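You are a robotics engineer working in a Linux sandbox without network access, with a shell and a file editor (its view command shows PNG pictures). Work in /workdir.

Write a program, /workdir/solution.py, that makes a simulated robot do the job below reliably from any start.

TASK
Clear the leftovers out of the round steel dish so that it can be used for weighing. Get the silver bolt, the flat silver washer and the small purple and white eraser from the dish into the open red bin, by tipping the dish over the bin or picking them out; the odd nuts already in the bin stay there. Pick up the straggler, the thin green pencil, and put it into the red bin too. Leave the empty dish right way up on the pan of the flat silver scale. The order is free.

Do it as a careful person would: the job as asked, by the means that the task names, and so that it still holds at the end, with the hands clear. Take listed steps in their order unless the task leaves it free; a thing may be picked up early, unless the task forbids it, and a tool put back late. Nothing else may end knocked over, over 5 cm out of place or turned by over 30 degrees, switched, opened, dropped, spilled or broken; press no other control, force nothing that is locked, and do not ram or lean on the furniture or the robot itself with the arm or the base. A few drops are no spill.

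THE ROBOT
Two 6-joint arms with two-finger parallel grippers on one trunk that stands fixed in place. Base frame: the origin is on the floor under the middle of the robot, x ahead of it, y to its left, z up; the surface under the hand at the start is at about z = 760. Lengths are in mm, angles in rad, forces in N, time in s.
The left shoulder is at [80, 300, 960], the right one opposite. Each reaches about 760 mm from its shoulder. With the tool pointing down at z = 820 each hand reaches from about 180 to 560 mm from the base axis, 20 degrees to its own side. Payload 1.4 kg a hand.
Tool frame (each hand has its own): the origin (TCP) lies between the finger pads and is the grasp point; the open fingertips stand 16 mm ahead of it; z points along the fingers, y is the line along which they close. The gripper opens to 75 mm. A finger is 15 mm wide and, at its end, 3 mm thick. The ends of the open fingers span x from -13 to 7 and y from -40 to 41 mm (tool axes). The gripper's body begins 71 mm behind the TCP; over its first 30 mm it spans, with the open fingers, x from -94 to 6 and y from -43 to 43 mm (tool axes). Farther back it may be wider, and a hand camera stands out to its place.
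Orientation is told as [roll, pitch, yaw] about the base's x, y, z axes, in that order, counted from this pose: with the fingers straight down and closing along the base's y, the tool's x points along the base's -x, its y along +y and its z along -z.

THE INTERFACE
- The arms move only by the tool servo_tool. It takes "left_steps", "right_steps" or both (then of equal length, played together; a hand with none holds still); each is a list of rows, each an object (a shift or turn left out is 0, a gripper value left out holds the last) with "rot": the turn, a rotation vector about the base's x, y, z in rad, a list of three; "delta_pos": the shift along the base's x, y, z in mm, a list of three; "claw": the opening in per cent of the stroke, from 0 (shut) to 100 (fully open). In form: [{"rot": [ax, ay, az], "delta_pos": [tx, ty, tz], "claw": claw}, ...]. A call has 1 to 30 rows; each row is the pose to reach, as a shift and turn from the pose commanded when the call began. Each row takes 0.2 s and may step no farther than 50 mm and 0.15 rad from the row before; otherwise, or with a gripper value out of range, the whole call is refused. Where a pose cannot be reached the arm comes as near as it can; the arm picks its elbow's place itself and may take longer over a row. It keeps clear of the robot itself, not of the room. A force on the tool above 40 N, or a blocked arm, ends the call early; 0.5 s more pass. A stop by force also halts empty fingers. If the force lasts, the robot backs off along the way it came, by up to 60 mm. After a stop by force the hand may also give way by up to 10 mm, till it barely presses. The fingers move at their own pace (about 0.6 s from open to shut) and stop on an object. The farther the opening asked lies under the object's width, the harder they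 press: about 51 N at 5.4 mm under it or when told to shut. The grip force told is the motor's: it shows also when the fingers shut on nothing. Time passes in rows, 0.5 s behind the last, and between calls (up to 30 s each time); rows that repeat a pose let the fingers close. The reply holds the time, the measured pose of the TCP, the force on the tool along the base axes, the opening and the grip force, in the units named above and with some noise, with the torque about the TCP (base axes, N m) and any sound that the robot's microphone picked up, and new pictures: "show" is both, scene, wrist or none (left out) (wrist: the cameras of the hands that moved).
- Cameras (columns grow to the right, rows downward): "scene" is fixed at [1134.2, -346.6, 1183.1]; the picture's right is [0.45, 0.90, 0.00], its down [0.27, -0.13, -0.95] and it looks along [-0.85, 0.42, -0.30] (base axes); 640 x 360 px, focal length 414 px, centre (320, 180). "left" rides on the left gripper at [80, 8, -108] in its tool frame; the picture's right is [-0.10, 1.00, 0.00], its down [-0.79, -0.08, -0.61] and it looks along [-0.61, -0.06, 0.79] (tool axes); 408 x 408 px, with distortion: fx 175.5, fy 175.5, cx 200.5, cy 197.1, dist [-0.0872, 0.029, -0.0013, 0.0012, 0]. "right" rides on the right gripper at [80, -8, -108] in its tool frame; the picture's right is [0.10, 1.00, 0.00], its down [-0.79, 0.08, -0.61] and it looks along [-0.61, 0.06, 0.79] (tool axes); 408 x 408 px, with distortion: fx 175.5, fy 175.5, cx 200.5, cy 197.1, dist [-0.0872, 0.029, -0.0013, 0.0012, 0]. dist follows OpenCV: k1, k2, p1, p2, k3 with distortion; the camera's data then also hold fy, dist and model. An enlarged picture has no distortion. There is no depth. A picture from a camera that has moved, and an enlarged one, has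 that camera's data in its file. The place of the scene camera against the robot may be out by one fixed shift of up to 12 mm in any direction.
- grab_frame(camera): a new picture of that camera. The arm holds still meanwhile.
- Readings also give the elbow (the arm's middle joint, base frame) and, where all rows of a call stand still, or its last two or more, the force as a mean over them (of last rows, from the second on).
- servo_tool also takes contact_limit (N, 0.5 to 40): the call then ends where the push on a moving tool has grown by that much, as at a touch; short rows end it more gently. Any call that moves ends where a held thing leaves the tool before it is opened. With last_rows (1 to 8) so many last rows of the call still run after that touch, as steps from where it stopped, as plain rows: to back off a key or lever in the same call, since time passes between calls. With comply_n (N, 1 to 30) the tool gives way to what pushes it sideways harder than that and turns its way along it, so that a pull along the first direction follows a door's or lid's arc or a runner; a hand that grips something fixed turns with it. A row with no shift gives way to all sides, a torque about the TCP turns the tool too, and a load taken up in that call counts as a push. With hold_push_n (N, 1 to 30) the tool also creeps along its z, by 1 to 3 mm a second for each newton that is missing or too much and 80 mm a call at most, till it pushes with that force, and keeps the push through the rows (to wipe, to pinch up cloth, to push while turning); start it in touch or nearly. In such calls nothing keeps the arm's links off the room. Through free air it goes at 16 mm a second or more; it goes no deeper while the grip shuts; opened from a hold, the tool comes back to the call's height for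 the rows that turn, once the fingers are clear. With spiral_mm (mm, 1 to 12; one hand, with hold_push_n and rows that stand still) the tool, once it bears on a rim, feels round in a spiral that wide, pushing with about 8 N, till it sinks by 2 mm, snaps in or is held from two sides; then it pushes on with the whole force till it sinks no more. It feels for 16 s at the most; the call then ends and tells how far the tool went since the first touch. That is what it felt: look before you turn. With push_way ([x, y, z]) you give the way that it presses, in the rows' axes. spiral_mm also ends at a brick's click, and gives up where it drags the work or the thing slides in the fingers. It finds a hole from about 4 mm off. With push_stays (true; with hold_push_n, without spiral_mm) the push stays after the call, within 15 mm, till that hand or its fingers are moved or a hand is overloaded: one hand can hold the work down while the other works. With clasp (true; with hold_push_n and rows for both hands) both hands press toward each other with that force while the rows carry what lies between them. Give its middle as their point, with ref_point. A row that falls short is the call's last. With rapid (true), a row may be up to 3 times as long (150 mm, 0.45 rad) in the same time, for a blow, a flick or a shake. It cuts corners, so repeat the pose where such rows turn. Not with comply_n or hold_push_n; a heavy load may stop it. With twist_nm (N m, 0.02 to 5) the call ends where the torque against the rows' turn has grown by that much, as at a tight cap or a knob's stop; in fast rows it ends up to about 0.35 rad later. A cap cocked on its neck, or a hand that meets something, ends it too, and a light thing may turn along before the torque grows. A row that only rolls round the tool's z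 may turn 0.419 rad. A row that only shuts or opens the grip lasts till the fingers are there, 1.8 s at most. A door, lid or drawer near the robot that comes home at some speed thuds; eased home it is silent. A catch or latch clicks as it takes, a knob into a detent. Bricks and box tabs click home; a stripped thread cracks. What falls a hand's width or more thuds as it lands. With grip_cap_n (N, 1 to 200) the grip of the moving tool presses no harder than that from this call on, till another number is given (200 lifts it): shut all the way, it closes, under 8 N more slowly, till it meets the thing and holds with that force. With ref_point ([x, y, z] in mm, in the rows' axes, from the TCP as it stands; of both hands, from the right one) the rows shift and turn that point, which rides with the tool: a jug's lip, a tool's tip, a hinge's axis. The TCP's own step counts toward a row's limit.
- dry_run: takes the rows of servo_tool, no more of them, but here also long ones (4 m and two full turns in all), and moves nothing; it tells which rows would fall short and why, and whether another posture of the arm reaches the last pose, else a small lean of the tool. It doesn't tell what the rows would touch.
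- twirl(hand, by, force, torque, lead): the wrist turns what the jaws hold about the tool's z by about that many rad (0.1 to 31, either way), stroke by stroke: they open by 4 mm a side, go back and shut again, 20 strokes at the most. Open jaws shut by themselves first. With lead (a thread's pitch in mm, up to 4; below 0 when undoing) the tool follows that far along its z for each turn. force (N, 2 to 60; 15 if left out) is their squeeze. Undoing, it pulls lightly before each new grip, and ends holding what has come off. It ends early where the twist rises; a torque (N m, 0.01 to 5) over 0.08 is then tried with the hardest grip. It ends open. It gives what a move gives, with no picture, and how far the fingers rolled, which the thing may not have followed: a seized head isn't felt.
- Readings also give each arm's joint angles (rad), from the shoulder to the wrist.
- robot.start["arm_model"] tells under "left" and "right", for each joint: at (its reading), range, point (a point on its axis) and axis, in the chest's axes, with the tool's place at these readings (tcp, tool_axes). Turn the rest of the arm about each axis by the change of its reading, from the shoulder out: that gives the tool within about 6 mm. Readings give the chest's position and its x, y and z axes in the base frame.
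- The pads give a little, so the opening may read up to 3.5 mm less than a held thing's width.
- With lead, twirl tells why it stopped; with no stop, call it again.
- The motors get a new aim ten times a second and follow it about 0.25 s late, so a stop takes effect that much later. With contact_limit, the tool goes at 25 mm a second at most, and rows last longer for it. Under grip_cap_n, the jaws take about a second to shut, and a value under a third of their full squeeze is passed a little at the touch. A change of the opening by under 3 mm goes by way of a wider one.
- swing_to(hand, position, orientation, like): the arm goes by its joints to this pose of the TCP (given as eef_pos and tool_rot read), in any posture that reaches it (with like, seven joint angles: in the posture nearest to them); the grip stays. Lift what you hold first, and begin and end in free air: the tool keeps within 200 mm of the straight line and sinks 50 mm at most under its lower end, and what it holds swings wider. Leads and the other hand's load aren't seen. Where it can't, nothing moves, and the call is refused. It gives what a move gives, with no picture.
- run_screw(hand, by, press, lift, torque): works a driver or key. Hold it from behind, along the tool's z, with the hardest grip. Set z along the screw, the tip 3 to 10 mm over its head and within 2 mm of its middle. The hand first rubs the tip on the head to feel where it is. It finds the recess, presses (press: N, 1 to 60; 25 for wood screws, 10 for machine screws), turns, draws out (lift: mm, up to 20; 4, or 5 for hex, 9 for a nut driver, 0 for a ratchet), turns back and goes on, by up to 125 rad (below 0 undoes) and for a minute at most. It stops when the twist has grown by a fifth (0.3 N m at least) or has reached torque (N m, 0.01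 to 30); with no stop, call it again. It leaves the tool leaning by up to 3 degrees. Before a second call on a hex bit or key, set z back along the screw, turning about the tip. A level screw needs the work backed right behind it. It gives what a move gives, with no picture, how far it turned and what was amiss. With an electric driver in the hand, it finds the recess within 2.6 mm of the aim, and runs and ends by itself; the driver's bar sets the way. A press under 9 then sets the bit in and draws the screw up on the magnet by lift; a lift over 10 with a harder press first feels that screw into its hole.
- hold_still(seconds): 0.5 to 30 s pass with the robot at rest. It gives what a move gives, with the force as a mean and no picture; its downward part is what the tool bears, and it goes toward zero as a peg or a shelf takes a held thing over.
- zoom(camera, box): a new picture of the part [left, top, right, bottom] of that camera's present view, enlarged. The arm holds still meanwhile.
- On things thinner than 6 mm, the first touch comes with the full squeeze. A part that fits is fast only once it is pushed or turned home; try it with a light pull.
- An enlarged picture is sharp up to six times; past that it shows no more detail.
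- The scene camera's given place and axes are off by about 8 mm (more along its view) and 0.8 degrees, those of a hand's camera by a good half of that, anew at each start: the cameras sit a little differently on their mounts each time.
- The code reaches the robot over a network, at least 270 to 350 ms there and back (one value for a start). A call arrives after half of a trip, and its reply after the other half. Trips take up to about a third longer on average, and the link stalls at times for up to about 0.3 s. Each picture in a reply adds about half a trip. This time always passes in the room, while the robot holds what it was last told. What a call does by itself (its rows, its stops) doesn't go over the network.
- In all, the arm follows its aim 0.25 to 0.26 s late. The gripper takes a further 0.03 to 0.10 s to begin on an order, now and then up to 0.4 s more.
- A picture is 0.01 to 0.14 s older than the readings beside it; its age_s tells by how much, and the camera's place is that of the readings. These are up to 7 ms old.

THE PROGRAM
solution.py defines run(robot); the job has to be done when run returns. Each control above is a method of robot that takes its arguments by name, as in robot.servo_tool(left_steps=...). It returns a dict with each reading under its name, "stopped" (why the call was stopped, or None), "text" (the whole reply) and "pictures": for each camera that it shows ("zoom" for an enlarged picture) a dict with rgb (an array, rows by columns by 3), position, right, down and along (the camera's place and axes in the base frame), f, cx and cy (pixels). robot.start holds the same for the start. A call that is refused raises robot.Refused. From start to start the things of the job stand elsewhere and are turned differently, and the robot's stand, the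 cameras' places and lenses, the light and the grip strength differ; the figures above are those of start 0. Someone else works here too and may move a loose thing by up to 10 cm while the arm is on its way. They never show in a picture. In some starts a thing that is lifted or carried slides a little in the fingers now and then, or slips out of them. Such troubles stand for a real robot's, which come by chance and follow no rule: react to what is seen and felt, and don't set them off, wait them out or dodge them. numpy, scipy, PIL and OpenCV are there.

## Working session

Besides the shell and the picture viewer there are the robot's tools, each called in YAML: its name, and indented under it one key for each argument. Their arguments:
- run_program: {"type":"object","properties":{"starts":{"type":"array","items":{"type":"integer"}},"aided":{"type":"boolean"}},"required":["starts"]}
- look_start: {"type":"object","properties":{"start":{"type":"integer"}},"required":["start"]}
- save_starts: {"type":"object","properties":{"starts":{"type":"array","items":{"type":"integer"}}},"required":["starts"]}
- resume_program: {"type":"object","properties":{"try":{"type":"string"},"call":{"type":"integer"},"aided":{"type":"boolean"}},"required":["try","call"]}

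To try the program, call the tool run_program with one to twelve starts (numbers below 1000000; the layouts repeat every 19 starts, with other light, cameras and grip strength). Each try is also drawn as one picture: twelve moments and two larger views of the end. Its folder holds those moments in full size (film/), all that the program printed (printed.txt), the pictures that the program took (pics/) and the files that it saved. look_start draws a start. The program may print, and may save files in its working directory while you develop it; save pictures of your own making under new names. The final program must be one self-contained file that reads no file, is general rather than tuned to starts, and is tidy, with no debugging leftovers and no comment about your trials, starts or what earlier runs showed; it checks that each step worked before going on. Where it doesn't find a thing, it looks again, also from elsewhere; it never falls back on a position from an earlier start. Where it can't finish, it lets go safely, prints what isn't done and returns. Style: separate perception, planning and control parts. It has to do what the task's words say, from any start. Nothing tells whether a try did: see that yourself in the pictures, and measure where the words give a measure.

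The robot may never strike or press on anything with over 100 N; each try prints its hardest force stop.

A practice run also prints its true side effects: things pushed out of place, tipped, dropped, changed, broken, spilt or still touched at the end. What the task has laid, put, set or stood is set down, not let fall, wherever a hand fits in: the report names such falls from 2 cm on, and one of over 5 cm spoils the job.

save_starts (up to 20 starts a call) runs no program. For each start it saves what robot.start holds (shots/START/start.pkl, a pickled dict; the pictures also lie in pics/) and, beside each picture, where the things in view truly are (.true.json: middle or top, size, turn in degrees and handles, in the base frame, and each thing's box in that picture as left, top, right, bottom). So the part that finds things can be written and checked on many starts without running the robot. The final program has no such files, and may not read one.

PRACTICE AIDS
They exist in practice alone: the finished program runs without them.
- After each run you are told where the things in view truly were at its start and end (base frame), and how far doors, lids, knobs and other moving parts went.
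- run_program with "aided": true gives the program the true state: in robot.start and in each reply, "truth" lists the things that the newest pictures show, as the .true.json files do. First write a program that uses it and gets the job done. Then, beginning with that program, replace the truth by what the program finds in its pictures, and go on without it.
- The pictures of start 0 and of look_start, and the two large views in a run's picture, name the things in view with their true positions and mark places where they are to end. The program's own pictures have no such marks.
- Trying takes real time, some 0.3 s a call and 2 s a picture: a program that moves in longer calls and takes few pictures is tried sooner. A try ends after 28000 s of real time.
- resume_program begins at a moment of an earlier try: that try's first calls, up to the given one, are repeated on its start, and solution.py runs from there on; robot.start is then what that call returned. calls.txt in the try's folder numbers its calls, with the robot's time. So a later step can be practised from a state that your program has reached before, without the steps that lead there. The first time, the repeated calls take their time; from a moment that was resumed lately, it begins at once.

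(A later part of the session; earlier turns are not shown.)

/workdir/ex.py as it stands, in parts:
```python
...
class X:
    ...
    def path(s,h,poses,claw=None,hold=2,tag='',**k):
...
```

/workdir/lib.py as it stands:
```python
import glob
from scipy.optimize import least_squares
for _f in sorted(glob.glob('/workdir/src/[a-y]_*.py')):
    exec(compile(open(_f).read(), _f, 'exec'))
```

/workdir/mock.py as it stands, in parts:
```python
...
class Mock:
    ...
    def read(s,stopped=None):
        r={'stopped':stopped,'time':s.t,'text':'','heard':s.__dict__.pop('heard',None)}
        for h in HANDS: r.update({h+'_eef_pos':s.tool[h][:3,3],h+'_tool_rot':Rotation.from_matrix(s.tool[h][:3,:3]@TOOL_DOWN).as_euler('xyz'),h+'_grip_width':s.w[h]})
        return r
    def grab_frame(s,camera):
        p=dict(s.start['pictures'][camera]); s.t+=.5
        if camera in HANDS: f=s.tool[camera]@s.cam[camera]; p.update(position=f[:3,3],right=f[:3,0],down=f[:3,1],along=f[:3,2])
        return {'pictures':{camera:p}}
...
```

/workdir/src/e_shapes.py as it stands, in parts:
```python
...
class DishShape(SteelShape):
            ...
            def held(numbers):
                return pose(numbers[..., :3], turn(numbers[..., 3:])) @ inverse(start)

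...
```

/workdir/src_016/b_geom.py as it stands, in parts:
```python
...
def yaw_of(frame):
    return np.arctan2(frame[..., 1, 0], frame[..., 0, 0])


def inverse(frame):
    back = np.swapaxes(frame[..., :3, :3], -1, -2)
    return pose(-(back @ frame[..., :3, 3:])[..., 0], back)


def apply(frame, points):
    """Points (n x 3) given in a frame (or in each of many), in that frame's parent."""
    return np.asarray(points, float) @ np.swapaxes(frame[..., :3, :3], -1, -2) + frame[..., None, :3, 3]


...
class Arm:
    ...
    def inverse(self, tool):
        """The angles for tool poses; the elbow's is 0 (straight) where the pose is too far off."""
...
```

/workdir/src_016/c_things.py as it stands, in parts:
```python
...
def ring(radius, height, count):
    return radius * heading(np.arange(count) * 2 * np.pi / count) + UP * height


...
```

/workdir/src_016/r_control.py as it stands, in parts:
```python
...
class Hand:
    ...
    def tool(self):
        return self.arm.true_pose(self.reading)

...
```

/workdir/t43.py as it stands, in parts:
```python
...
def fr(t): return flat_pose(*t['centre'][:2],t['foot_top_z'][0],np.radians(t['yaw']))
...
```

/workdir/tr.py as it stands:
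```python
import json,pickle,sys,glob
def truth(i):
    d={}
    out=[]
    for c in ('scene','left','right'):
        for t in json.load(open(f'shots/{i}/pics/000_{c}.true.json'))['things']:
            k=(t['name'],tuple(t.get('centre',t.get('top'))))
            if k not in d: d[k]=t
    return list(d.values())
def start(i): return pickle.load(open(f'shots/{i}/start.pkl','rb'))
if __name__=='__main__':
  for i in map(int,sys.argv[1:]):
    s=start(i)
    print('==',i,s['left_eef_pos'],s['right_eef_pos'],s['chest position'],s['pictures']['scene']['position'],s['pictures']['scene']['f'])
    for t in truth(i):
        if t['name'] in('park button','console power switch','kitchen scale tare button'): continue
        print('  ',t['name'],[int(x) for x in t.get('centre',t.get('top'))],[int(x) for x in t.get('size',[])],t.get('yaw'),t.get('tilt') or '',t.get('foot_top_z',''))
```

```bash
cd /workdir && cat > t50.py <<'E'
"""nuts over time in aided runs (bin frame)"""
from t43 import *
def hist(run):
    B=None; out=[]
    for n,(nm,k,r) in enumerate(L(run)):
        tr=r.get('truth',[])
        b=[t for t in tr if t['name']=='parts bin']
        if b: B=fr(b[0])
        nuts=[t for t in tr if 'nut' in t['name']]
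        if nuts and B is not None:
            out.append((n,[(t['name'],)+tuple(apply(inverse(B),[t['centre']])[0].round().astype(int).tolist())+(int(t['yaw']),t['tilt']) for t in nuts],{t['name']:apply(inverse(B),[t['centre']])[0].round().astype(int).tolist()+[t['tilt']] for t in tr if t['name'] in('bolt','eraser','washer','pencil')}))
    return out
if __name__=='__main__':
  for run in sys.argv[1:]:
    h=hist(run); print(run)
    last=None
    for n,nuts,parts in h:
        if len(nuts)>=4 and nuts!=last: print('  ',n,[x[1:] for x in nuts]); last=nuts
    print('  ',h[-1][2])
E
python t50.py 015_start43 015_start50 015_start52 015_start54 2>&1 | cut -c1-260
```

```text
015_start43
   7 [(34, -15, 8, -16, 0), (30, -55, 8, -15, 0), (-2, -19, 8, -33, 0), (-2, -59, 8, -11, 0), (-34, -21, 8, -46, 0), (-33, -54, 8, -17, 0), (-33, 23, 8, -50, 0)]
   21 [(-2, -19, 8, -33, 0), (-33, 23, 8, -50, 0), (-34, -21, 8, -46, 0), (34, -15, 8, -16, 0), (-33, -54, 8, -17, 0), (-2, -59, 8, -11, 0), (30, -55, 8, -15, 0)]
   22 [(-2, -19, 8, -33, 0), (-33, 23, 8, -50, 0), (-34, -21, 8, -46, 0), (34, -15, 8, -16, 0), (-2, -59, 8, -11, 0), (-33, -54, 8, -17, 0), (30, -55, 8, -15, 0)]
   24 [(-2, -19, 8, -33, 0), (-33, 23, 8, -50, 0), (-34, -21, 8, -46, 0), (34, -15, 8, -16, 0), (-33, -54, 8, -17, 0), (-2, -59, 8, -11, 0), (30, -55, 8, -15, 0)]
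   27 [(-2, -19, 8, -33, 0), (-33, 23, 8, -50, 0), (-34, -21, 8, -46, 0), (34, -15, 8, -16, 0), (-2, -59, 8, -11, 0), (-33, -54, 8, -17, 0), (30, -55, 8, -15, 0)]
   29 [(30, -55, 8, -15, 0), (34, -15, 8, -16, 0), (-2, -59, 8, -11, 0), (-2, -19, 8, -33, 0), (-33, -54, 8, -17, 0), (-34, -21, 8, -46, 0), (-33, 23, 8, -50, 0)]
   30 [(-2, -59, 8, -11, 0), (-2, -19, 8, -33, 0), (-33, -54, 8, -17, 0), (-34, -21, 8, -46, 0), (-33, 23, 8, -50, 0)]
   52 [(-33, -54, 8, -17, 0), (-2, -59, 8, -11, 0), (-34, -21, 8, -46, 0), (30, -55, 8, -15, 0), (-2, -19, 8, -33, 0), (34, -15, 8, -16, 0)]
   54 [(-33, -54, 8, -17, 0), (-34, -21, 8, -46, 0), (-2, -59, 8, -11, 0), (-2, -19, 8, -33, 0), (30, -55, 8, -15, 0), (34, -15, 8, -16, 0)]
   55 [(-34, -21, 8, -46, 0), (-33, -54, 8, -17, 0), (-2, -19, 8, -33, 0), (-2, -59, 8, -11, 0), (34, -16, 8, -16, 0), (30, -55, 8, -15, 0)]
   56 [(-34, -21, 8, -46, 0), (0, -19, 8, -34, 0), (-34, -53, 8, -17, 0), (34, -16, 8, -16, 0), (-3, -58, 8, -11, 0), (30, -55, 8, -15, 0)]
   57 [(0, -19, 8, -34, 0), (-34, -21, 8, -46, 0), (34, -16, 8, -16, 0), (-34, -53, 8, -17, 0), (-3, -58, 8, -11, 0), (30, -55, 8, -15, 0)]
   59 [(-34, -21, 8, -46, 0), (-34, -53, 8, -17, 0), (0, -19, 8, -34, 0), (-3, -58, 8, -11, 0), (34, -16, 8, -16, 0), (30, -55, 8, -15, 0)]
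   60 [(-34, -53, 8, -17, 0), (-3, -58, 8, -11, 0), (-34, -21, 8, -46, 0), (30, -55, 8, -15, 0), (0, -19, 8, -34, 0), (34, -16, 8, -16, 0)]
   62 [(34, -16, 8, -16, 0), (0, -19, 8, -34, 0), (-34, -21, 8, -46, 0), (30, -55, 8, -15, 0)]
   108 [(30, -55, 8, -15, 0), (-3, -58, 8, -11, 0), (34, -16, 8, -16, 0), (-34, -53, 8, -17, 0), (0, -19, 8, -34, 0), (-34, -21, 8, -46, 0), (-41, 22, 8, -47, 0)]
   {'bolt': [-6, 74, 15, 51], 'eraser': [-18, 100, 16, 10], 'washer': [11, 3, 5, 0], 'pencil': [-19, 27, 11, 139]}
015_start50
   7 [(-33, 23, 8, 133, 0), (-34, -21, 8, 137, 0), (-2, -20, 8, 150, 0), (-33, -54, 8, 167, 0), (34, -15, 8, 168, 0), (-2, -59, 8, 172, 0), (31, -55, 8, 168, 0)]
   32 [(31, -55, 8, 168, 0), (-2, -59, 8, 172, 0), (34, -15, 8, 168, 0), (-2, -20, 8, 150, 0), (-34, -21, 8, 137, 0), (-33, 23, 8, 133, 0)]
   34 [(-34, -21, 8, 137, 0), (-33, 23, 8, 133, 0), (-2, -20, 8, 150, 0), (-2, -59, 8, 172, 0), (31, -55, 8, 168, 0), (34, -15, 8, 168, 0)]
   37 [(-2, -59, 8, 172, 0), (31, -55, 8, 168, 0), (-33, -54, 8, 167, 0), (-2, -20, 8, 150, 0), (34, -15, 8, 168, 0), (-34, -21, 8, 137, 0), (-33, 23, 8, 133, 0)]
   39 [(31, -55, 8, 168, 0), (-2, -59, 8, 172, 0), (-33, -54, 8, 167, 0), (34, -15, 8, 168, 0), (-2, -20, 8, 150, 0), (-34, -21, 8, 137, 0), (-33, 23, 8, 133, 0)]
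   44 [(31, -55, 8, 168, 0), (-2, -59, 8, 172, 0), (34, -15, 8, 168, 0), (-2, -20, 8, 150, 0), (-33, -54, 8, 167, 0), (-34, -21, 8, 137, 0), (-33, 23, 8, 133, 0)]
   45 [(31, -55, 8, 168, 0), (34, -15, 8, 168, 0), (-2, -59, 8, 172, 0), (-2, -20, 8, 150, 0), (-33, -54, 8, 167, 0), (-34, -21, 8, 137, 0), (-33, 23, 8, 133, 0)]
   46 [(34, -15, 8, 168, 0), (-2, -20, 8, 150, 0), (-36, 15, 8, 128, 0), (31, -55, 8, 168, 0), (-34, -21, 8, 137, 0), (-2, -59, 8, 172, 0), (-33, -54, 8, 167, 0)]
   47 [(34, -15, 8, 168, 0), (-36, 15, 8, 128, 0), (-2, -20, 8, 150, 0), (-34, -21, 8, 137, 0), (31, -55, 8, 168, 0), (-2, -59, 8, 172, 0), (-33, -54, 8, 167, 0)]
   49 [(34, -15, 8, 168, 0), (31, -55, 8, 168, 0), (-2, -20, 8, 150, 0), (-2, -59, 8, 172, 0), (-34, -21, 8, 137, 0), (-33, -54, 8, 167, 0), (-36, 15, 8, 128, 0)]
   50 [(31, -55, 8, 168, 0), (-2, -59, 8, 172, 0), (-33, -54, 8, 167, 0), (34, -15, 8, 168, 0), (-2, -20, 8, 150, 0), (-34, -21, 8, 137, 0), (-36, 15, 8, 128, 0)]
   52 [(-33, -54, 8, 167, 0), (-2, -59, 8, 172, 0), (-34, -21, 8, 137, 0), (31, -55, 8, 168, 0), (-2, -20, 8, 150, 0), (-36, 15, 8, 128, 0), (34, -15, 8, 168, 0)]
   93 [(-36, 15, 8, 128, 0), (-34, -21, 8, 137, 0), (-2, -20, 8, 150, 0), (-33, -54, 8, 167, 0), (34, -15, 8, 168, 0), (-2, -59, 8, 172, 0), (31, -55, 8, 168, 0)]
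   107 [(-33, -54, 8, 167, 0), (-34, -21, 8, 137, 0), (-36, 15, 8, 128, 0), (-2, -59, 8, 172, 0), (-2, -20, 8, 150, 0), (31, -55, 8, 168, 0), (34, -15, 8, 168, 0)]
   108 [(-33, -54, 8, 167, 0), (-2, -59, 8, 172, 0), (-34, -21, 8, 137, 0), (31, -55, 8, 168, 0), (-2, -20, 8, 150, 0)]
   123 [(34, -15, 8, 168, 0), (-2, -20, 8, 150, 0), (-36, 15, 8, 128, 0), (31, -55, 8, 168, 0), (-34, -21, 8, 137, 0), (-2, -59, 8, 172, 0), (-33, -54, 8, 167, 0)]
   124 [(34, -15, 8, 168, 0), (-2, -20, 8, 150, 0), (-36, 15, 8, 128, 0), (-34, -21, 8, 137, 0), (31, -55, 8, 168, 0), (-2, -59, 8, 172, 0), (-33, -54, 8, 167, 0)]
   127 [(34, -15, 8, 168, 0), (-2, -20, 8, 150, 0), (-36, 15, 8, 128, 0), (31, -55, 8, 168, 0), (-34, -21, 8, 137, 0), (-2, -59, 8, 172, 0), (-33, -54, 8, 167, 0)]
   128 [(34, -15, 8, 168, 0), (-2, -20, 8, 150, 0), (-36, 15, 8, 128, 0), (-34, -21, 8, 137, 0), (31, -55, 8, 168, 0), (-2, -59, 8, 172, 0), (-33, -54, 8, 167, 0)]
   131 [(-36, 15, 8, 128, 0), (-34, -21, 8, 137, 0), (-2, -20, 8, 150, 0), (-33, -54, 8, 167, 0), (34, -15, 8, 168, 0), (-2, -59, 8, 172, 0), (31, -55, 8, 168, 0)]
   133 [(-36, 15, 8, 128, 0), (-34, -21, 8, 137, 0), (-2, -20, 8, 150, 0), (34, -15, 8, 168, 0), (-33, -54, 8, 167, 0), (-2, -59, 8, 172, 0), (31, -55, 8, 168, 0)]
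   134 [(-36, 15, 8, 128, 0), (-34, -21, 8, 137, 0), (-2, -20, 8, 150, 0), (34, -15, 8, 168, 0), (-33, -54, 8, 167, 0)]
   135 [(-36, 15, 8, 128, 0), (-34, -21, 8, 137, 0), (-2, -20, 8, 150, 0), (34, -15, 8, 168, 0), (-33, -54, 8, 167, 0), (-2, -59, 8, 172, 0)]
   137 [(-36, 15, 8, 128, 0), (-34, -21, 8, 137, 0), (-2, -20, 8, 150, 0), (34, -15, 8, 168, 0)]
   138 [(-36, 15, 8, 128, 0), (-34, -21, 8, 137, 0), (-2, -20, 8, 150, 0), (34, -15, 8, 168, 0), (-33, -54, 8, 167, 0), (-2, -59, 8, 172, 0), (31, -55, 8, 168, 0)]
   141 [(-33, -54, 8, 167, 0), (-2, -59, 8, 172, 0), (31, -55, 8, 168, 0), (-34, -21, 8, 137, 0), (-2, -20, 8, 150, 0), (34, -15, 8, 168, 0), (-36, 15, 8, 128, 0)]
   146 [(-34, -21, 8, 137, 0), (-36, 15, 8, 128, 0), (-33, -54, 8, 167, 0), (-2, -20, 8, 150, 0), (-2, -59, 8, 172, 0), (34, -15, 8, 168, 0), (31, -55, 8, 168, 0)]
   147 [(-36, 15, 8, 128, 0), (-34, -21, 8, 137, 0), (-2, -20, 8, 150, 0), (34, -15, 8, 168, 0), (-33, -54, 8, 167, 0), (-2, -59, 8, 172, 0), (31, -55, 8, 168, 0)]
   {'bolt': [13, 50, 10, 120], 'eraser': [-61, 59, 16, 81], 'washer': [-44, 35, 5, 0], 'pencil': [25, 10, 15, 13]}
015_start52
   7 [(35, -15, 8, -57, 0), (-1, -19, 8, -74, 0), (31, -54, 8, -57, 0), (-33, 23, 8, -91, 0), (-2, -58, 8, -52, 0), (-34, -20, 8, -88, 0), (-34, -54, 8, -58, 0)]
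   8 [(-33, 23, 8, -91, 0), (-34, -20, 8, -88, 0), (-1, -19, 8, -74, 0), (-34, -54, 8, -58, 0)]
   35 [(-33, 23, 8, -91, 0), (-1, -19, 8, -74, 0), (35, -15, 8, -57, 0), (-34, -20, 8, -88, 0), (-2, -58, 8, -52, 0), (-34, -54, 8, -58, 0), (31, -54, 8, -57, 0)]
   36 [(-33, 23, 8, -91, 0), (-1, -19, 8, -74, 0), (-34, -20, 8, -88, 0), (35, -15, 8, -57, 0), (-34, -54, 8, -58, 0), (-2, -58, 8, -52, 0), (31, -54, 8, -57, 0)]
   38 [(-33, 23, 8, -91, 0), (-1, -19, 8, -74, 0), (-34, -20, 8, -88, 0), (34, -15, 8, -57, 0), (-34, -54, 8, -58, 0), (-3, -59, 10, -52, 13), (31, -54, 8, -57, 0)]
   39 [(-33, 23, 8, -91, 0), (-1, -19, 8, -74, 0), (-34, -20, 8, -88, 0), (34, -15, 8, -57, 0), (-34, -54, 8, -58, 0), (-3, -59, 8, -52, 0), (31, -54, 8, -57, 0)]
   43 [(34, -15, 8, -57, 0), (-1, -19, 8, -74, 0), (-33, 23, 8, -91, 0), (31, -54, 8, -57, 0), (-34, -20, 8, -88, 0), (-3, -59, 8, -52, 0), (-34, -54, 8, -58, 0)]
   45 [(34, -15, 8, -57, 0), (-33, 23, 8, -91, 0), (-1, -19, 8, -74, 0), (31, -54, 8, -57, 0), (-34, -20, 8, -88, 0), (-3, -59, 8, -52, 0), (-34, -54, 8, -58, 0)]
   123 [(34, -15, 8, -57, 0), (-1, -20, 8, -74, 0), (30, -54, 8, -57, 0), (-23, 1, 8, -33, 0), (-3, -59, 8, -52, 0), (-34, -20, 8, -88, 0), (-34, -54, 8, -58, 0)]
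   124 [(34, -15, 8, -57, 0), (30, -54, 8, -57, 0), (-1, -20, 8, -74, 0), (-3, -59, 8, -52, 0), (-23, 1, 8, -33, 0), (-34, -20, 8, -88, 0), (-34, -54, 8, -58, 0)]
   {'bolt': [-19, 42, 10, 120], 'eraser': [-43, 52, 10, 180], 'washer': [-3, -5, 10, 154], 'pencil': [21, -12, 13, 10]}
015_start54
   0 [(-34, -21, 8, -106, 0), (-1, -20, 8, -93, 0), (34, -15, 8, -75, 0), (-33, -54, 8, -76, 0), (-2, -58, 8, -70, 0), (31, -55, 8, -75, 0)]
   1 [(-1, -20, 8, -93, 0), (-34, -21, 8, -106, 0), (34, -15, 8, -75, 0), (-33, -54, 8, -76, 0), (-2, -58, 8, -70, 0), (31, -55, 8, -75, 0)]
   3 [(34, -15, 8, -75, 0), (31, -55, 8, -75, 0), (-1, -20, 8, -93, 0), (-2, -58, 8, -70, 0), (-34, -21, 8, -106, 0), (-33, -54, 8, -76, 0)]
   7 [(34, -15, 8, -75, 0), (31, -55, 8, -75, 0), (-1, -20, 8, -93, 0), (-2, -58, 8, -70, 0), (-33, 23, 8, -110, 0), (-34, -21, 8, -106, 0), (-33, -54, 8, -76, 0)]
   11 [(34, -15, 8, -75, 0), (-1, -20, 8, -93, 0), (31, -55, 8, -75, 0), (-33, 23, 8, -110, 0), (-2, -58, 8, -70, 0), (-34, -21, 8, -106, 0), (-33, -54, 8, -76, 0)]
   31 [(-33, 23, 8, -110, 0), (-34, -21, 8, -106, 0), (-33, -54, 8, -76, 0), (-1, -20, 8, -93, 0), (-2, -58, 8, -70, 0), (34, -15, 8, -75, 0)]
   33 [(34, -15, 8, -75, 0), (-1, -20, 8, -93, 0), (-33, 23, 8, -110, 0), (-34, -21, 8, -106, 0), (-2, -58, 8, -70, 0), (-33, -54, 8, -76, 0)]
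   34 [(34, -15, 8, -75, 0), (-1, -20, 8, -93, 0), (-33, 23, 8, -110, 0), (31, -55, 8, -75, 0), (-34, -21, 8, -106, 0), (-2, -58, 8, -70, 0), (-33, -54, 8, -76, 0)]
   35 [(34, -15, 8, -75, 0), (-33, 23, 8, -110, 0), (-1, -20, 8, -93, 0), (31, -55, 8, -75, 0), (-34, -21, 8, -106, 0), (-2, -58, 8, -70, 0), (-33, -54, 8, -76, 0)]
   36 [(-33, 23, 8, -110, 0), (-1, -20, 8, -93, 0), (-34, -21, 8, -106, 0), (-2, -58, 8, -70, 0), (-33, -54, 8, -76, 0)]
   37 [(-33, 23, 8, -110, 0), (-34, -21, 8, -106, 0), (-33, -54, 8, -76, 0), (-1, -20, 8, -93, 0), (-2, -58, 8, -70, 0)]
   39 [(-34, -21, 8, -106, 0), (-33, -54, 8, -76, 0), (-1, -20, 8, -93, 0), (-2, -58, 8, -70, 0), (31, -55, 8, -75, 0)]
   43 [(-2, -19, 8, -93, 0), (-34, -21, 8, -106, 0), (-2, -58, 8, -70, 0), (-33, -54, 8, -76, 0), (31, -55, 8, -75, 0)]
   44 [(31, -55, 8, -75, 0), (-2, -58, 8, -70, 0), (-2, -19, 8, -93, 0), (-33, -54, 8, -76, 0), (-34, -21, 8, -106, 0)]
   46 [(-34, -21, 8, -106, 0), (-33, -54, 8, -76, 0), (-2, -19, 8, -93, 0), (-2, -58, 8, -70, 0), (31, -55, 8, -75, 0)]
   66 [(31, -15, 8, -76, 0), (-2, -19, 8, -93, 0), (31, -55, 8, -75, 0), (-33, 23, 8, -110, 0), (-2, -58, 8, -70, 0), (-34, -21, 8, -106, 0), (-33, -54, 8, -76, 0)]
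   83 [(-33, 23, 8, -110, 0), (-2, -19, 8, -93, 0), (31, -15, 8, -76, 0), (-34, -21, 8, -106, 0), (-2, -58, 8, -70, 0), (31, -55, 8, -75, 0)]
   86 [(-33, 23, 8, -110, 0), (-2, -19, 8, -93, 0), (-34, -21, 8, -106, 0), (31, -15, 8, -76, 0), (-3, -60, 10, -70, 12), (31, -55, 8, -75, 0)]
   87 [(-33, 23, 8, -110, 0), (-2, -19, 8, -93, 0), (31, -15, 8, -76, 0), (-34, -21, 8, -106, 0), (-2, -60, 8, -70, 0), (31, -55, 8, -75, 0)]
   88 [(-33, 23, 8, -110, 0), (-2, -19, 8, -93, 0), (-34, -21, 8, -106, 0), (31, -15, 8, -76, 0), (-2, -60, 8, -70, 0), (31, -55, 8, -75, 0)]
   89 [(-33, 23, 8, -110, 0), (-2, -19, 8, -93, 0), (31, -15, 8, -76, 0), (-34, -21, 8, -106, 0), (-2, -60, 8, -70, 0), (31, -55, 8, -75, 0)]
   90 [(-33, 23, 8, -110, 0), (-2, -19, 8, -93, 0), (31, -15, 8, -76, 0), (-34, -21, 8, -106, 0), (31, -55, 8, -75, 0), (-2, -60, 8, -70, 0)]
   91 [(31, -15, 8, -76, 0), (-2, -19, 8, -93, 0), (31, -55, 8, -75, 0), (-33, 23, 8, -110, 0), (-2, -60, 8, -70, 0), (-34, -21, 8, -106, 0)]
   92 [(31, -15, 8, -76, 0), (-2, -19, 8, -93, 0), (31, -55, 8, -75, 0), (-33, 23, 8, -110, 0), (-2, -60, 8, -70, 0), (-34, -21, 8, -106, 0), (-33, -54, 8, -76, 0)]
   93 [(31, -15, 8, -76, 0), (31, -55, 8, -75, 0), (-2, -19, 8, -93, 0), (-33, 23, 8, -110, 0), (-2, -60, 8, -70, 0), (-34, -21, 8, -106, 0), (-33, -54, 8, -76, 0)]
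   94 [(31, -15, 8, -76, 0), (31, -55, 8, -75, 0), (-2, -19, 8, -93, 0), (-33, 23, 8, -110, 0), (-2, -60, 8, -70, 0), (-34, -21, 8, -106, 0)]
   96 [(31, -15, 8, -76, 0), (31, -55, 8, -75, 0), (-2, -19, 8, -93, 0), (-33, 23, 8, -110, 0), (-2, -60, 8, -70, 0)]
   98 [(31, -15, 8, -76, 0), (31, -55, 8, -75, 0), (-2, -19, 8, -93, 0), (-33, 23, 8, -110, 0), (-2, -60, 8, -70, 0), (-34, -21, 8, -106, 0)]
   100 [(31, -15, 8, -76, 0), (31, -55, 8, -75, 0), (-2, -19, 8, -93, 0), (-33, 23, 8, -110, 0), (-2, -60, 8, -70, 0), (-34, -21, 8, -106, 0), (-33, -54, 8, -76, 0)]
   102 [(-33, 23, 8, -110, 0), (31, -15, 8, -76, 0), (-2, -19, 8, -93, 0), (-34, -21, 8, -106, 0), (31, -55, 8, -75, 0), (-2, -60, 8, -70, 0), (-33, -54, 8, -76, 0)]
   108 [(-33, 23, 8, -110, 0), (31, -15, 8, -76, 0), (-2, -19, 8, -93, 0), (-34, -21, 8, -106, 0), (31, -55, 8, -75, 0), (-33, -54, 8, -76, 0), (-2, -60, 8, -70, 0)]
   109 [(31, -15, 8, -76, 0), (31, -55, 8, -75, 0), (-2, -19, 8, -93, 0), (-33, 23, 8, -110, 0), (-2, -60, 8, -70, 0), (-34, -21, 8, -106, 0), (-33, -54, 8, -76, 0)]
   {'bolt': [54, 40, 12, 60], 'eraser': [58, -34, 10, 0], 'washer': [20, -32, 5, 0], 'pencil': [-3, -14, 16, 69]}
```

```bash
cd /workdir && head -5 runs/016_start103/calls.txt; wc -l runs/016_start103/calls.txt; grep -n thud runs/016_start103/calls.txt | head; ls runs/016_start103/pics/*.png | xargs -n1 basename | tr '\n' ' '; cat > t51.py <<'E'
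"""per aided run: nut moves split in pencil / pour phases"""
from t50 import *
from scipy.optimize import linear_sum_assignment as lsa
N0=np.array([(34,-15),(30.5,-55),(-2,-19),(-2,-59),(-34,-21),(-33,-54),(-33,23)])
for run in sorted(os.path.basename(p) for p in glob.glob('runs/01[0-5]_start*')):
    try: h=hist(run)
    except Exception as e: continue
    if not h: continue
    cur=N0.copy(); ev=[]
    for n,nuts,parts in h:
        P=np.array([x[1:3] for x in nuts]); a,b=lsa(np.linalg.norm(P[:,None]-cur[None],axis=-1)**2)
        for i,j in zip(a,b):
            d=np.linalg.norm(P[i]-cur[j]); 
            if d>4 or nuts[i][5]>5: ev.append(f'{n}:n{j}+{d:.0f}'+(f'/t{nuts[i][5]}' if nuts[i][5]>5 else '')); 
            cur[j]=P[i]
    print(run,' '.join(ev[:8]))
E
sed -i 's/^from t50 import \*/from t50 import *\nimport os/' t51.py; python t51.py 2>&1 | cut -c1-150
```

```text
1 1.8 s servo_tool
2 3.8 s servo_tool
3 7.2 s servo_tool
4 10.4 s servo_tool
5 10.7 s grab_frame
167 runs/016_start103/calls.txt
000_left.png 000_right.png 000_scene.png 006_scene.png 009_left.png 012_left.png 014_left.png 017_left.png 021_left.png 025_left.png 029_left.png 040_left.png 044_left.png 045_left.png 056_left.png 058_left.png 073_right.png 076_right.png 079_right.png 083_right.png 092_right.png 095_right.png 096_right.png 104_right.png 107_right.png 109_right.png 113_left.png 115_left.png 120_right.png 122_right.png 126_right.png 129_right.png 134_right.png 149_left.png 153_left.png 156_left.png 163_left.png 166_left.png 176_left.png 179_right.png 182_right.png 184_scene.png 187_left.png 189_left.png 191_left.png 194_left.png 196_left.png 198_left.png 010_start12 
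010_start2 63:n0+4
010_start8 
010_start9 
011_start13 28:n3+1/t6 55:n1+21 73:n3+34
011_start14 29:n3+1/t13
011_start15 46:n0+17 87:n3+1/t8
011_start16 49:n0+4 49:n4+11 49:n5+5 73:n3+2/t12
011_start17 
011_start18 
011_start27 
011_start28 
012_start38 91:n1+4
012_start39 58:n6+31
012_start41 66:n0+7 66:n6+5
012_start42 102:n2+4
012_start43 
012_start44 
012_start45 
012_start46 
013_start47 25:n3+1/t12 26:n3+0/t11 27:n3+0/t11 144:n4+6
013_start48 121:n2+23 219:n4+6 222:n2+3/t32
013_start49 
013_start51 131:n6+4
014_start57 95:n4+4
014_start58 
014_start66 
015_start43 108:n6+8
015_start50 46:n6+9
015_start52 38:n3+1/t13 123:n6+24
015_start54 86:n3+2/t12
015_start55 83:n6+4
015_start59 75:n4+26
015_start62 
015_start65 
```

```bash
cd /workdir && python - <<'E'
import glob,os
for run in('016_start103','016_start105','016_start102'):
    g=[l.split()[0]+'@'+l.split()[1] for l in open(f'runs/{run}/calls.txt') if 'grab' in l]
    p=[os.path.basename(f)[:-4] for f in sorted(glob.glob(f'runs/{run}/pics/*.png'))][3:]
    print(run,len(g),len(p),[f'{a}={b[:5]}' for a,b in zip(g,p)])
E
cp solution.py final_016.py
cat > solution.py <<'E'
def run(robot):
    r = robot.grab_frame(camera="left")
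    for t in r.get("truth", []):
        if t["name"] in ("nut", "parts bin", "bolt", "washer", "eraser", "pencil"):
            print(t["name"], t["centre"], t["yaw"], t["tilt"])
E
```

```text
016_start103 45 45 ['5@10.7=006_s', '7@28.7=009_l', '9@34.0=012_l', '11@38.8=014_l', '13@44.1=017_l', '16@56.3=021_l', '19@67.2=025_l', '22@72.5=029_l', '31@88.6=040_l', '34@96.8=044_l', '35@98.1=045_l', '43@115.1=056_l', '45@121.1=058_l', '57@146.8=073_r', '59@153.5=076_r', '62@159.7=079_r', '65@164.9=083_r', '73@179.6=092_r', '75@184.0=095_r', '76@185.3=096_r', '83@198.0=104_r', '85@204.3=107_r', '87@208.4=109_r', '90@217.5=113_l', '92@222.7=115_l', '96@235.5=120_r', '98@241.0=122_r', '101@247.6=126_r', '104@251.4=129_r', '109@258.9=134_r', '122@291.8=149_l', '125@302.5=153_l', '128@306.0=156_l', '134@314.7=163_l', '137@322.2=166_l', '146@340.9=176_l', '149@348.7=179_r', '151@355.5=182_r', '153@361.1=184_s', '156@370.1=187_l', '158@373.7=189_l', '160@377.5=191_l', '162@381.2=194_l', '164@384.9=196_l', '166@387.7=198_l']
016_start105 32 32 ['5@10.6=006_s', '7@28.6=009_l', '9@33.4=011_l', '11@45.1=015_l', '13@49.6=017_l', '15@56.0=020_l', '17@64.6=023_l', '19@68.9=025_l', '27@83.9=036_l', '31@91.2=041_l', '32@92.6=042_l', '34@96.0=045_l', '36@99.9=047_l', '37@101.3=048_l', '45@118.3=059_l', '47@124.9=062_l', '48@126.3=063_l', '55@140.1=072_l', '57@146.5=074_l', '59@152.4=077_l', '61@156.8=079_l', '64@171.7=083_l', '66@174.1=085_l', '71@181.7=091_l', '74@189.2=095_l', '83@206.4=105_l', '87@218.7=110_r', '89@224.9=113_r', '92@234.4=116_s', '95@242.6=119_l', '97@245.7=121_l', '99@248.9=124_l']
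016_start102 24 24 ['5@11.0=006_s', '7@29.0=009_l', '9@33.6=011_l', '11@43.9=014_l', '13@46.5=016_l', '19@56.1=024_l', '22@64.4=028_l', '31@83.7=040_l', '33@86.0=042_l', '35@92.5=045_l', '37@98.3=048_l', '39@105.5=051_l', '41@110.0=053_l', '49@125.3=063_l', '52@133.6=067_l', '53@135.2=068_l', '61@153.3=078_l', '64@162.1=082_l', '65@163.7=083_l', '72@178.2=091_l', '74@187.2=094_l', '77@197.0=097_s', '79@199.9=099_l', '81@204.6=101_l']
```

resume_program:
  try: "016_start103"
  call: 90
  aided: true

```text
start 103: the program ran to its end; ended at 214 s after 1 calls; force stops 0; side effects: none; picture: runs/017_start103/film.png
truly, at the start (base frame, mm): bolt middle [571.0, 60.0, 783.0], turned -90.0 degrees; parts bin middle [505.0, 290.0, 822.0], turned -146.0 degrees; eraser middle [503.0, 60.0, 780.0], turned -90.0 degrees; washer middle [539.0, 60.0, 775.0], turned -90.0 degrees; pencil middle [628.0, -86.0, 764.0], turned -8.0 degrees; steel parts dish middle [536.0, 60.0, 781.0], turned -90.0 degrees; kitchen scale pan top [534.0, -240.0, 778.0], turned -90.0 degrees; kitchen scale tare button middle [430.0, -295.0, 779.0], slid to -0.0 (shut 0.0, open 2.0); nut middle [474.0, 340.0, 768.0], turned -4.0 degrees; nut middle [495.0, 307.0, 768.0], turned -26.0 degrees; nut middle [502.0, 354.0, 768.0], turned -9.0 degrees; kitchen scale middle [516.0, -240.0, 769.0], turned -90.0 degrees; nut middle [522.0, 327.0, 768.0], turned -39.0 degrees; nut middle [545.0, 290.0, 768.0], turned -43.0 degrees; marker pen middle [681.0, 200.0, 769.0], turned -82.0 degrees; marker pen middle [731.0, 190.0, 769.0], turned -94.0 degrees
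truly, at the end (base frame, mm): bolt middle [588.0, 259.0, 773.0], turned -50.0 degrees; parts bin middle [506.0, 290.0, 822.0], turned -146.0 degrees; eraser middle [522.0, 220.0, 770.0], turned -173.0 degrees; washer middle [527.0, 306.0, 765.0], turned -62.0 degrees; pencil middle [628.0, -86.0, 764.0], turned -8.0 degrees; steel parts dish middle [541.0, -245.0, 799.0], turned 150.0 degrees; kitchen scale pan top [534.0, -240.0, 778.0], turned -90.0 degrees; nut middle [447.0, 319.0, 768.0], turned -1.0 degrees; nut middle [474.0, 339.0, 768.0], turned -4.0 degrees; nut middle [462.0, 310.0, 768.0], turned -112.0 degrees; nut middle [468.0, 283.0, 768.0], turned -8.0 degrees; nut middle [503.0, 353.0, 768.0], turned -9.0 degrees; nut middle [522.0, 326.0, 768.0], turned -39.0 degrees; nut middle [548.0, 288.0, 768.0], turned -42.0 degrees; kitchen scale tare button middle [430.0, -295.0, 779.0], slid to -0.0 (shut 0.0, open 2.0); marker pen middle [681.0, 200.0, 769.0], turned -82.0 degrees
truly, parts that move: kitchen scale tare button slides from 0 (shut) to 2 (open) mm: -0 at the start, -0 to -0 on the way, -0 at the end; run button slides from 0 (shut) to 4 (open) mm: -0 at the start, -0 to -0 on the way, -0 at the end; park button slides from 0 (shut) to 4 (open) mm: -0 at the start, -0 to -0 on the way, -0 at the end; joint selector turns from -68 (shut) to 68 (open) degrees: -67.5 at the start, -67.5 to -67.5 on the way, -67.5 at the end
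bolt [588.0, 259.0, 773.0] -50.0 0
parts bin [506.0, 290.0, 822.0] -146.0 0
eraser [522.0, 220.0, 770.0] -173.0 0
washer [527.0, 306.0, 765.0] -62.0 180
pencil [628.0, -86.0, 764.0] -8.0 0
nut [447.0, 319.0, 768.0] -1.0 0
nut [474.0, 339.0, 768.0] -4.0 0
nut [462.0, 310.0, 768.0] -112.0 0
nut [468.0, 283.0, 768.0] -8.0 0
nut [503.0, 353.0, 768.0] -9.0 0
nut [522.0, 326.0, 768.0] -39.0 0
nut [548.0, 288.0, 768.0] -42.0 0
```

resume_program:
  try: "016_start103"
  call: 146
  aided: true

```text
start 103: the program ran to its end; ended at 336 s after 1 calls; force stops 0; side effects: none; picture: runs/018_start103/film.png
truly, at the start (base frame, mm): bolt middle [571.0, 60.0, 783.0], turned -90.0 degrees; parts bin middle [505.0, 290.0, 822.0], turned -146.0 degrees; eraser middle [503.0, 60.0, 780.0], turned -90.0 degrees; washer middle [539.0, 60.0, 775.0], turned -90.0 degrees; pencil middle [628.0, -86.0, 764.0], turned -8.0 degrees; steel parts dish middle [536.0, 60.0, 781.0], turned -90.0 degrees; kitchen scale pan top [534.0, -240.0, 778.0], turned -90.0 degrees; kitchen scale tare button middle [430.0, -295.0, 779.0], slid to -0.0 (shut 0.0, open 2.0); nut middle [474.0, 340.0, 768.0], turned -4.0 degrees; nut middle [495.0, 307.0, 768.0], turned -26.0 degrees; nut middle [502.0, 354.0, 768.0], turned -9.0 degrees; kitchen scale middle [516.0, -240.0, 769.0], turned -90.0 degrees; nut middle [522.0, 327.0, 768.0], turned -39.0 degrees; nut middle [545.0, 290.0, 768.0], turned -43.0 degrees; marker pen middle [681.0, 200.0, 769.0], turned -82.0 degrees; marker pen middle [731.0, 190.0, 769.0], turned -94.0 degrees
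truly, at the end (base frame, mm): bolt middle [588.0, 259.0, 773.0], turned -50.0 degrees; parts bin middle [506.0, 290.0, 822.0], turned -146.0 degrees; eraser middle [533.0, 217.0, 770.0], turned -175.0 degrees; washer middle [527.0, 306.0, 765.0], turned -62.0 degrees; pencil middle [519.0, 284.0, 778.0], turned -56.0 degrees; steel parts dish middle [541.0, -245.0, 799.0], turned 150.0 degrees; kitchen scale pan top [534.0, -240.0, 778.0], turned -90.0 degrees; nut middle [447.0, 319.0, 768.0], turned -1.0 degrees; nut middle [462.0, 310.0, 768.0], turned -112.0 degrees; nut middle [474.0, 339.0, 768.0], turned -4.0 degrees; nut middle [469.0, 283.0, 768.0], turned -8.0 degrees; nut middle [503.0, 353.0, 768.0], turned -9.0 degrees; nut middle [522.0, 326.0, 768.0], turned -39.0 degrees; nut middle [548.0, 288.0, 768.0], turned -42.0 degrees; kitchen scale tare button middle [430.0, -295.0, 779.0], slid to -0.0 (shut 0.0, open 2.0); marker pen middle [681.0, 200.0, 769.0], turned -82.0 degrees
truly, parts that move: kitchen scale tare button slides from 0 (shut) to 2 (open) mm: -0 at the start, -0 to -0 on the way, -0 at the end; console power switch turns from 0 (shut) to 90 (open) degrees: 0 at the start, 0 to 0 on the way, 0 at the end
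bolt [588.0, 259.0, 773.0] -50.0 0
parts bin [506.0, 290.0, 822.0] -146.0 0
eraser [533.0, 217.0, 770.0] -175.0 0
washer [527.0, 306.0, 765.0] -62.0 180
pencil [519.0, 284.0, 778.0] -56.0 16
nut [447.0, 319.0, 768.0] -1.0 0
nut [462.0, 310.0, 768.0] -112.0 0
nut [474.0, 339.0, 768.0] -4.0 0
nut [469.0, 283.0, 768.0] -8.0 0
nut [503.0, 353.0, 768.0] -9.0 0
nut [522.0, 326.0, 768.0] -39.0 0
nut [548.0, 288.0, 768.0] -42.0 0
```

```bash
cd /workdir && cp final_016.py solution.py && cat mock.py pm.sh && ls *.py | tr '\n' ' '
```

```text
"""mock.py [-v] [-e EVENTS] starts... : logic test with true poses instead of pictures"""
from lib import *
from tr import *
import traceback,time
NAMES={'dish':'steel parts dish','bin':'parts bin','scale':'kitchen scale','pencil':'pencil'}
class Refused(Exception): pass
class Mock:
    Refused=Refused
    def __init__(s,i,events,seed):
        s.start=start(i); s.rnd=np.random.default_rng(seed); T={t['name']:t for t in truth(i)}; s.ev=set(events); s.t=0; s.log=[]
        s.T={n:flat_pose(*T[tn]['centre'][:2],760,np.radians(T[tn]['yaw'])) for n,tn in NAMES.items()}
        class L: reading=s.start
        s.H={h:Hand(L,h) for h in HANDS}; s.tool={h:s.H[h].tool for h in HANDS}; s.cmd=dict(s.tool); s.w={h:75. for h in HANDS}; s.held={h:None for h in HANDS}
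        s.cam={h:inverse(s.tool[h])@Camera.of(s.start['pictures'][h]).frame for h in HANDS}; s.full=True; s.worst=99
    def inside(s,n,p,size): return np.all(np.abs(apply(inverse(s.T[n]),p[None])[0,:2])<size[:2]/2)
    def level(s,p): return 778 if s.inside('scale',p,SCALE_SIZE) else 764 if s.inside('bin',p,BIN_SIZE) else 760
    def drop(s,h):
        n=s.held[h][0]; s.held[h]=None; f=s.T[n]; z=s.level(f[:3,3])
        if f[2,3]-z>15: s.log.append('fall %s %.0f'%(n,f[2,3]-z))
        s.T[n]=flat_pose(*f[:2,3],z,yaw_of(f))
    def servo_tool(s,**k):
        (key,rows),=[x for x in k.items() if x[0].endswith('steps')]; h=key[:-6]; c0=s.cmd[h]; stopped=None; assert len(rows)<=30
        for r in rows:
            s.t+=.2; c=pose(c0[:3,3]+r['delta_pos'],turn(r['rot'])@c0[:3,:3]); d,a=gap(c,s.cmd[h]); assert d<=50 and a<=.15; s.cmd[h]=c; arm=s.H[h].arm
            if arm.slack(arm.inverse(c))<-.02: s.log.append('unreachable')
            if s.held[h]:
                n,g=s.held[h]; b=moved_balls(c@inverse(g),THING_BALLS[n]); c=shifted(c,UP*max(0,s.level(b[:,:3].mean(0))-(b[:,2]-b[:,3]).min())); s.T[n]=c@inverse(g)
                if n=='dish' and s.T[n][2,2]>.9 and 'stuck2' in s.ev: s.ev.remove('stuck2')
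                if n=='dish' and s.T[n][2,2]<0 and 'stuck' in s.ev: s.ev.remove('stuck'); s.ev.add('stuck2')
                if n=='dish' and s.T[n][2,2]<0 and s.full and 'stuck2' not in s.ev:
                    lip=apply(s.T[n],ring(74,42,36)); s.full=False; s.heard='thud'
                    if not s.inside('bin',lip[lip[:,2].argmin()],BIN_SIZE-40): s.log.append('SPILL')
                if 'slip'+n in s.ev and s.T[n][2,3]>790: s.ev.remove('slip'+n); s.drop(h); s.w[h]=0; stopped='the held thing left the tool'; s.tool[h]=s.cmd[h]=c; break
                if 'swing'+n in s.ev and s.T[n][2,3]>830: s.ev.remove('swing'+n); s.held[h]=(n,g@pose(axes=turn((0,s.rnd.choice([-.35,.35]),0))))
            else:
                tip=apply(c,[(0,0,16)])[0]; dd=s.T['dish']; lv=dd[2,3]+17 if np.linalg.norm((tip-dd[:3,3])[:2])<74 else s.level(tip)
                c=shifted(c,UP*max(0,lv-tip[2]))
            s.tool[h]=c
            if 'claw' in r:
                w=r['claw']*.75; tip=apply(c,[(0,0,16)])[0]
                if w>10 and s.held[h]: s.drop(h)
                if w==0 and s.w[h]>10:
                    p=apply(inverse(s.T['pencil']),tip[None])[0]; d=apply(inverse(s.T['dish']),tip[None])[0]
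                    n='pencil' if abs(p[0])<80 and abs(p[1])<12 and p[2]<6 else 'dish' if abs(np.hypot(*d[:2])-64)<12 and d[2]<35 else None
                    if n=='dish': s.T[n]=s.T[n]@flat_pose(0,0,0,np.arctan2(d[1],d[0]))
                    s.held[h]=n and (n,inverse(s.T[n])@c)
                s.w[h]=4. if s.held[h] else w
            for n in s.T:
                if 'move'+n in s.ev and np.linalg.norm((c-s.T[n])[:3,3])<(260 if n=='bin' and s.held[h] else 0 if n=='bin' else 140):
                    s.ev.remove('move'+n); R={'bin':125,'dish':78,'scale':125,'pencil':35}
                    for _ in range(300):
                        f=shifted(s.T[n],heading(s.rnd.uniform(0,7))*s.rnd.uniform(40,100))
                        if all(np.linalg.norm((f-s.T[m])[:2,3])>min(R[n]+R[m],np.linalg.norm((s.T[n]-s.T[m])[:2,3])) for m in s.T if m!=n): s.T[n]=f; break
        s.t+=.9; return s.read(stopped)
    def read(s,stopped=None):
        r={'stopped':stopped,'time':s.t,'text':'','heard':s.__dict__.pop('heard',None)}
        for h in HANDS: r.update({h+'_eef_pos':s.tool[h][:3,3],h+'_tool_rot':Rotation.from_matrix(s.tool[h][:3,:3]@TOOL_DOWN).as_euler('xyz'),h+'_grip_width':s.w[h]})
        return r
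    def grab_frame(s,camera):
        p=dict(s.start['pictures'][camera]); s.t+=.5
        if camera in HANDS: f=s.tool[camera]@s.cam[camera]; p.update(position=f[:3,3],right=f[:3,0],down=f[:3,1],along=f[:3,2])
        return {'pictures':{camera:p}}
def patch(M):
    for n,S in list(SHAPES.items())[:4]:
        def see(view,n=n):
            seen=view.open_at(view.camera.project(apply(M.T[n],KEY_POINTS[n]))).mean()
            if view.tool is None and 'blind'+n in M.ev or seen<.15 or any(x and x[0]==n for x in M.held.values()) and M.T[n][2,3]>775: return None
            return Sighting(shifted(M.T[n],M.rnd.normal(size=3)*(10 if view.tool is None else 2)*np.array([1,1,0])),1.,min(1,seen*1.5))
        S.find=lambda view,h,lo,hi,see=see,n=n: see(view) if np.all(M.T[n][:2,3]>np.subtract(lo,40)) and np.all(M.T[n][:2,3]<np.add(hi,40)) else None
        S.near=lambda view,g,reach=0,see=see,n=n: (see(view) if np.linalg.norm((g-M.T[n])[:2,3])<25 else None) or Sighting(g,.1,1)
    D,B=SHAPES['dish'],SHAPES['bin']; SHAPES['part'].find=lambda *a:None
    D.fit_held=lambda view,g:([x[1] for x in M.held.values() if x][0],1.)
    D.contents=lambda view,f: apply(f,np.repeat([(45,0,14),(-40,0,14)],500,0))[:1000*M.full]
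    B.shows_inside=lambda view,f,mask:300*(M.inside('bin',M.T['pencil'][:3,3],BIN_SIZE) if mask.dtype==bool else not M.full); B.overlap=lambda view,f,*a: 1-np.linalg.norm((f-M.T['bin'])[:2,3])/100
import lib
lib.mount_error=lambda *a:None; THING_WEIGHTS["dish"]=0; Hand.FRICTION*=0
V='-v' in sys.argv; ev=sys.argv[sys.argv.index('-e')+1].split(',') if '-e' in sys.argv else []
def tr_(job,what,*a):
    if what=='SETBACK': M.log.append(str(a[0]))
    if V and what not in('spot','held','down'): print('  %.0f'%M.t,what,*[np.round(x,2) if isinstance(x,(float,np.ndarray)) else x for x in a])
lib.trace=tr_; lib.print=lambda *a: M.log.append(a[0]) if not a[0].startswith('setback') else 0
for i in [int(a) for a in sys.argv[1:] if a.isdigit()]:
    M=Mock(i%19,ev,i); patch(M); t0=time.time()
    try: run(M)
    except Exception: M.log.append(traceback.format_exc()[-420:])
    if V: print({n:(f[:2,3].round(),np.degrees(yaw_of(f)).round()) for n,f in M.T.items()})
    off=np.linalg.norm(M.T['dish'][:3,3]-apply(M.T['scale'],SCALE_PAN[None])[0]); ok=off<20 and not M.full and M.inside('bin',M.T['pencil'][:3,3],BIN_SIZE)
    print(i,'ok' if ok else 'FAIL','%.0fs/%.0f'%(M.t,time.time()-t0),[(k,len(list(g))) for k,g in itertools.groupby(M.log)] or '',flush=True)
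#!/bin/bash
# pm.sh EVENTS first last : mock on two cores
export OMP_NUM_THREADS=1 OPENBLAS_NUM_THREADS=1
python mock.py -e $1 $(seq $2 2 $3) > v/m1.txt 2>&1 & python mock.py -e $1 $(seq $(($2+1)) 2 $3) > v/m2.txt 2>&1; wait; cat v/m1.txt v/m2.txt
binv.py build.py cal.py dbg.py dev.py devtail.py ex.py final_016.py lib.py lint.py mock.py solution.py spilltail.py t1.py t10.py t11.py t12.py t13.py t14.py t15.py t16.py t17.py t18.py t19.py t2.py t20.py t21.py t22.py t23.py t24.py t25.py t26.py t27.py t28.py t29.py t3.py t30.py t31.py t32.py t33.py t34.py t35.py t36.py t37.py t38.py t39.py t4.py t40.py t41.py t42.py t43.py t44.py t45.py t46.py t47.py t48.py t5.py t50.py t51.py t6.py t7.py t8.py t9.py tr.py truthpart.py vv.py 
```

```bash
cd /workdir && python - <<'E'
s=open('mock.py').read()
s=s.replace("""                if n=='dish' and s.T[n][2,2]<0 and s.full""","""                if n=='dish' and 'lips' in s.ev and s.T[n][2,2]<np.cos(np.radians((88,102,118,190)[s.nl])) and s.nl<3:
                    s.nl+=1; f=inverse(s.T['bin'])@s.T[n]; lip=apply(f,ring(74,42,72)); lip=lip[lip[:,2].argmin()]; s.log.append('%d,%d,%d>%d'%(*lip,np.degrees(np.arctan2(f[1,2],f[0,2]))))
                if n=='dish' and s.T[n][2,2]<0 and s.full""").replace("s.worst=99","s.worst=99; s.nl=0")
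s=s.replace("""        n=s.held[h][0]; s.held[h]=None; f=s.T[n];""","""        if s.held[h][0]=='pencil' and 'lays' in s.ev: f=inverse(s.T['bin'])@s.T['pencil']; s.log.append('pen %d,%d,%d yaw%d dip%d tip %d,%d'%(*f[:3,3],np.degrees(yaw_of(f)),np.degrees(np.arcsin(f[2,0]*np.sign(f[1,0]))),*apply(inverse(s.T['bin'])@s.tool[h],[(0,0,16)])[0,:2]))
        n=s.held[h][0]; s.held[h]=None; f=s.T[n];""")
s=s.replace("[(k,len(list(g))) for k,g in itertools.groupby(M.log)] or ''","' | '.join(k+('*%d'%c if c>1 else '') for k,g in itertools.groupby(M.log) for c in [len(list(g))])")
open('mock.py','w').write(s)
E
time ./pm.sh lips,lays 0 18 | sort -n
```

```text
0 ok 166s/7 pen -4,-5,4 yaw90 dip0 tip 0,-33 | -5,-9,131>51 | -7,-7,124>48 | -7,-8,117>48
1 ok 169s/8 pen -2,0,4 yaw-90 dip0 tip 0,-14 | 5,-6,131>128 | 7,-5,124>132 | 6,-7,117>122
2 ok 196s/7 pen 2,1,4 yaw89 dip0 tip 1,-28 | 4,-8,131>128 | 6,-7,124>132 | 6,-7,117>132
3 ok 171s/5 pen -1,0,4 yaw90 dip0 tip -2,-33 | -13,4,119>12 | -13,4,108>12 | -13,0,88>21
4 ok 164s/12 pen -1,0,12 yaw-89 dip6 tip 0,13 | 9,-2,135>143 | 9,-2,124>143 | 10,0,92>153
5 ok 202s/6 pen 1,3,4 yaw-89 dip0 tip 0,-29 | -5,-10,131>51 | -8,-9,124>48 | -7,-8,118>48
6 ok 171s/6 pen -2,3,4 yaw-89 dip0 tip -1,-11 | -13,8,123>11 | -14,8,108>11 | -14,8,101>11
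7 ok 157s/9 pen -2,0,4 yaw90 dip0 tip -3,-14 | -9,-9,133>51 | -12,-6,124>40 | -13,-4,117>36
8 ok 289s/8 -5,-1,131>39 | -7,0,124>36 | -7,0,118>36 | pen 89,215,0 yaw147 dip0 tip 90,217 | pen 1,-3,4 yaw90 dip0 tip 1,-17
9 ok 171s/9 pen -1,0,21 yaw89 dip12 tip -1,16 | fall pencil 17 | 12,5,123>168 | 13,5,108>168 | 13,9,101>177
10 ok 168s/10 pen 17,-1,4 yaw-90 dip0 tip 18,-17 | 7,-10,132>119 | 8,-10,132>119 | 8,-10,134>119
11 ok 174s/7 pen 3,0,4 yaw-89 dip0 tip 2,-16 | -9,-8,131>51 | -11,-7,132>48 | -9,-9,133>57
12 ok 235s/18 7,-11,132>119 | 7,-11,140>119 | 9,-9,162>129 | pen -64,-257,0 yaw149 dip0 tip -63,-256 | pen 3,-2,21 yaw89 dip11 tip 3,12 | fall pencil 17
13 ok 168s/12 pen 0,-9,12 yaw-89 dip5 tip 0,17 | -8,-9,132>60 | -8,-9,140>60 | -10,-7,162>50
14 ok 171s/12 pen 1,1,21 yaw-89 dip12 tip 1,13 | fall pencil 17 | 1,-13,132>95*2 | 3,-13,133>105
15 ok 163s/12 pen 0,-9,12 yaw-89 dip6 tip -3,22 | -5,-9,132>72 | -5,-9,140>72 | -7,-8,162>62
16 ok 201s/16 -16,16,119>-12 | -16,16,108>-12 | -15,20,88>-21 | pen 0,0,21 yaw-89 dip12 tip -1,29 | fall pencil 17
17 ok 278s/19 -2,-10,132>84 | -2,-10,132>83 | -4,-10,133>74 | pen -63,-263,0 yaw168 dip0 tip -63,-262 | pen 0,1,21 yaw89 dip11 tip -2,1 | fall pencil 17
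18 ok 172s/9 pen 1,-5,4 yaw89 dip0 tip 2,-22 | 7,-5,131>128 | 9,-4,124>132 | 8,-7,117>122
real	1m47.452s
user	3m10.193s
sys	0m4.963s
```

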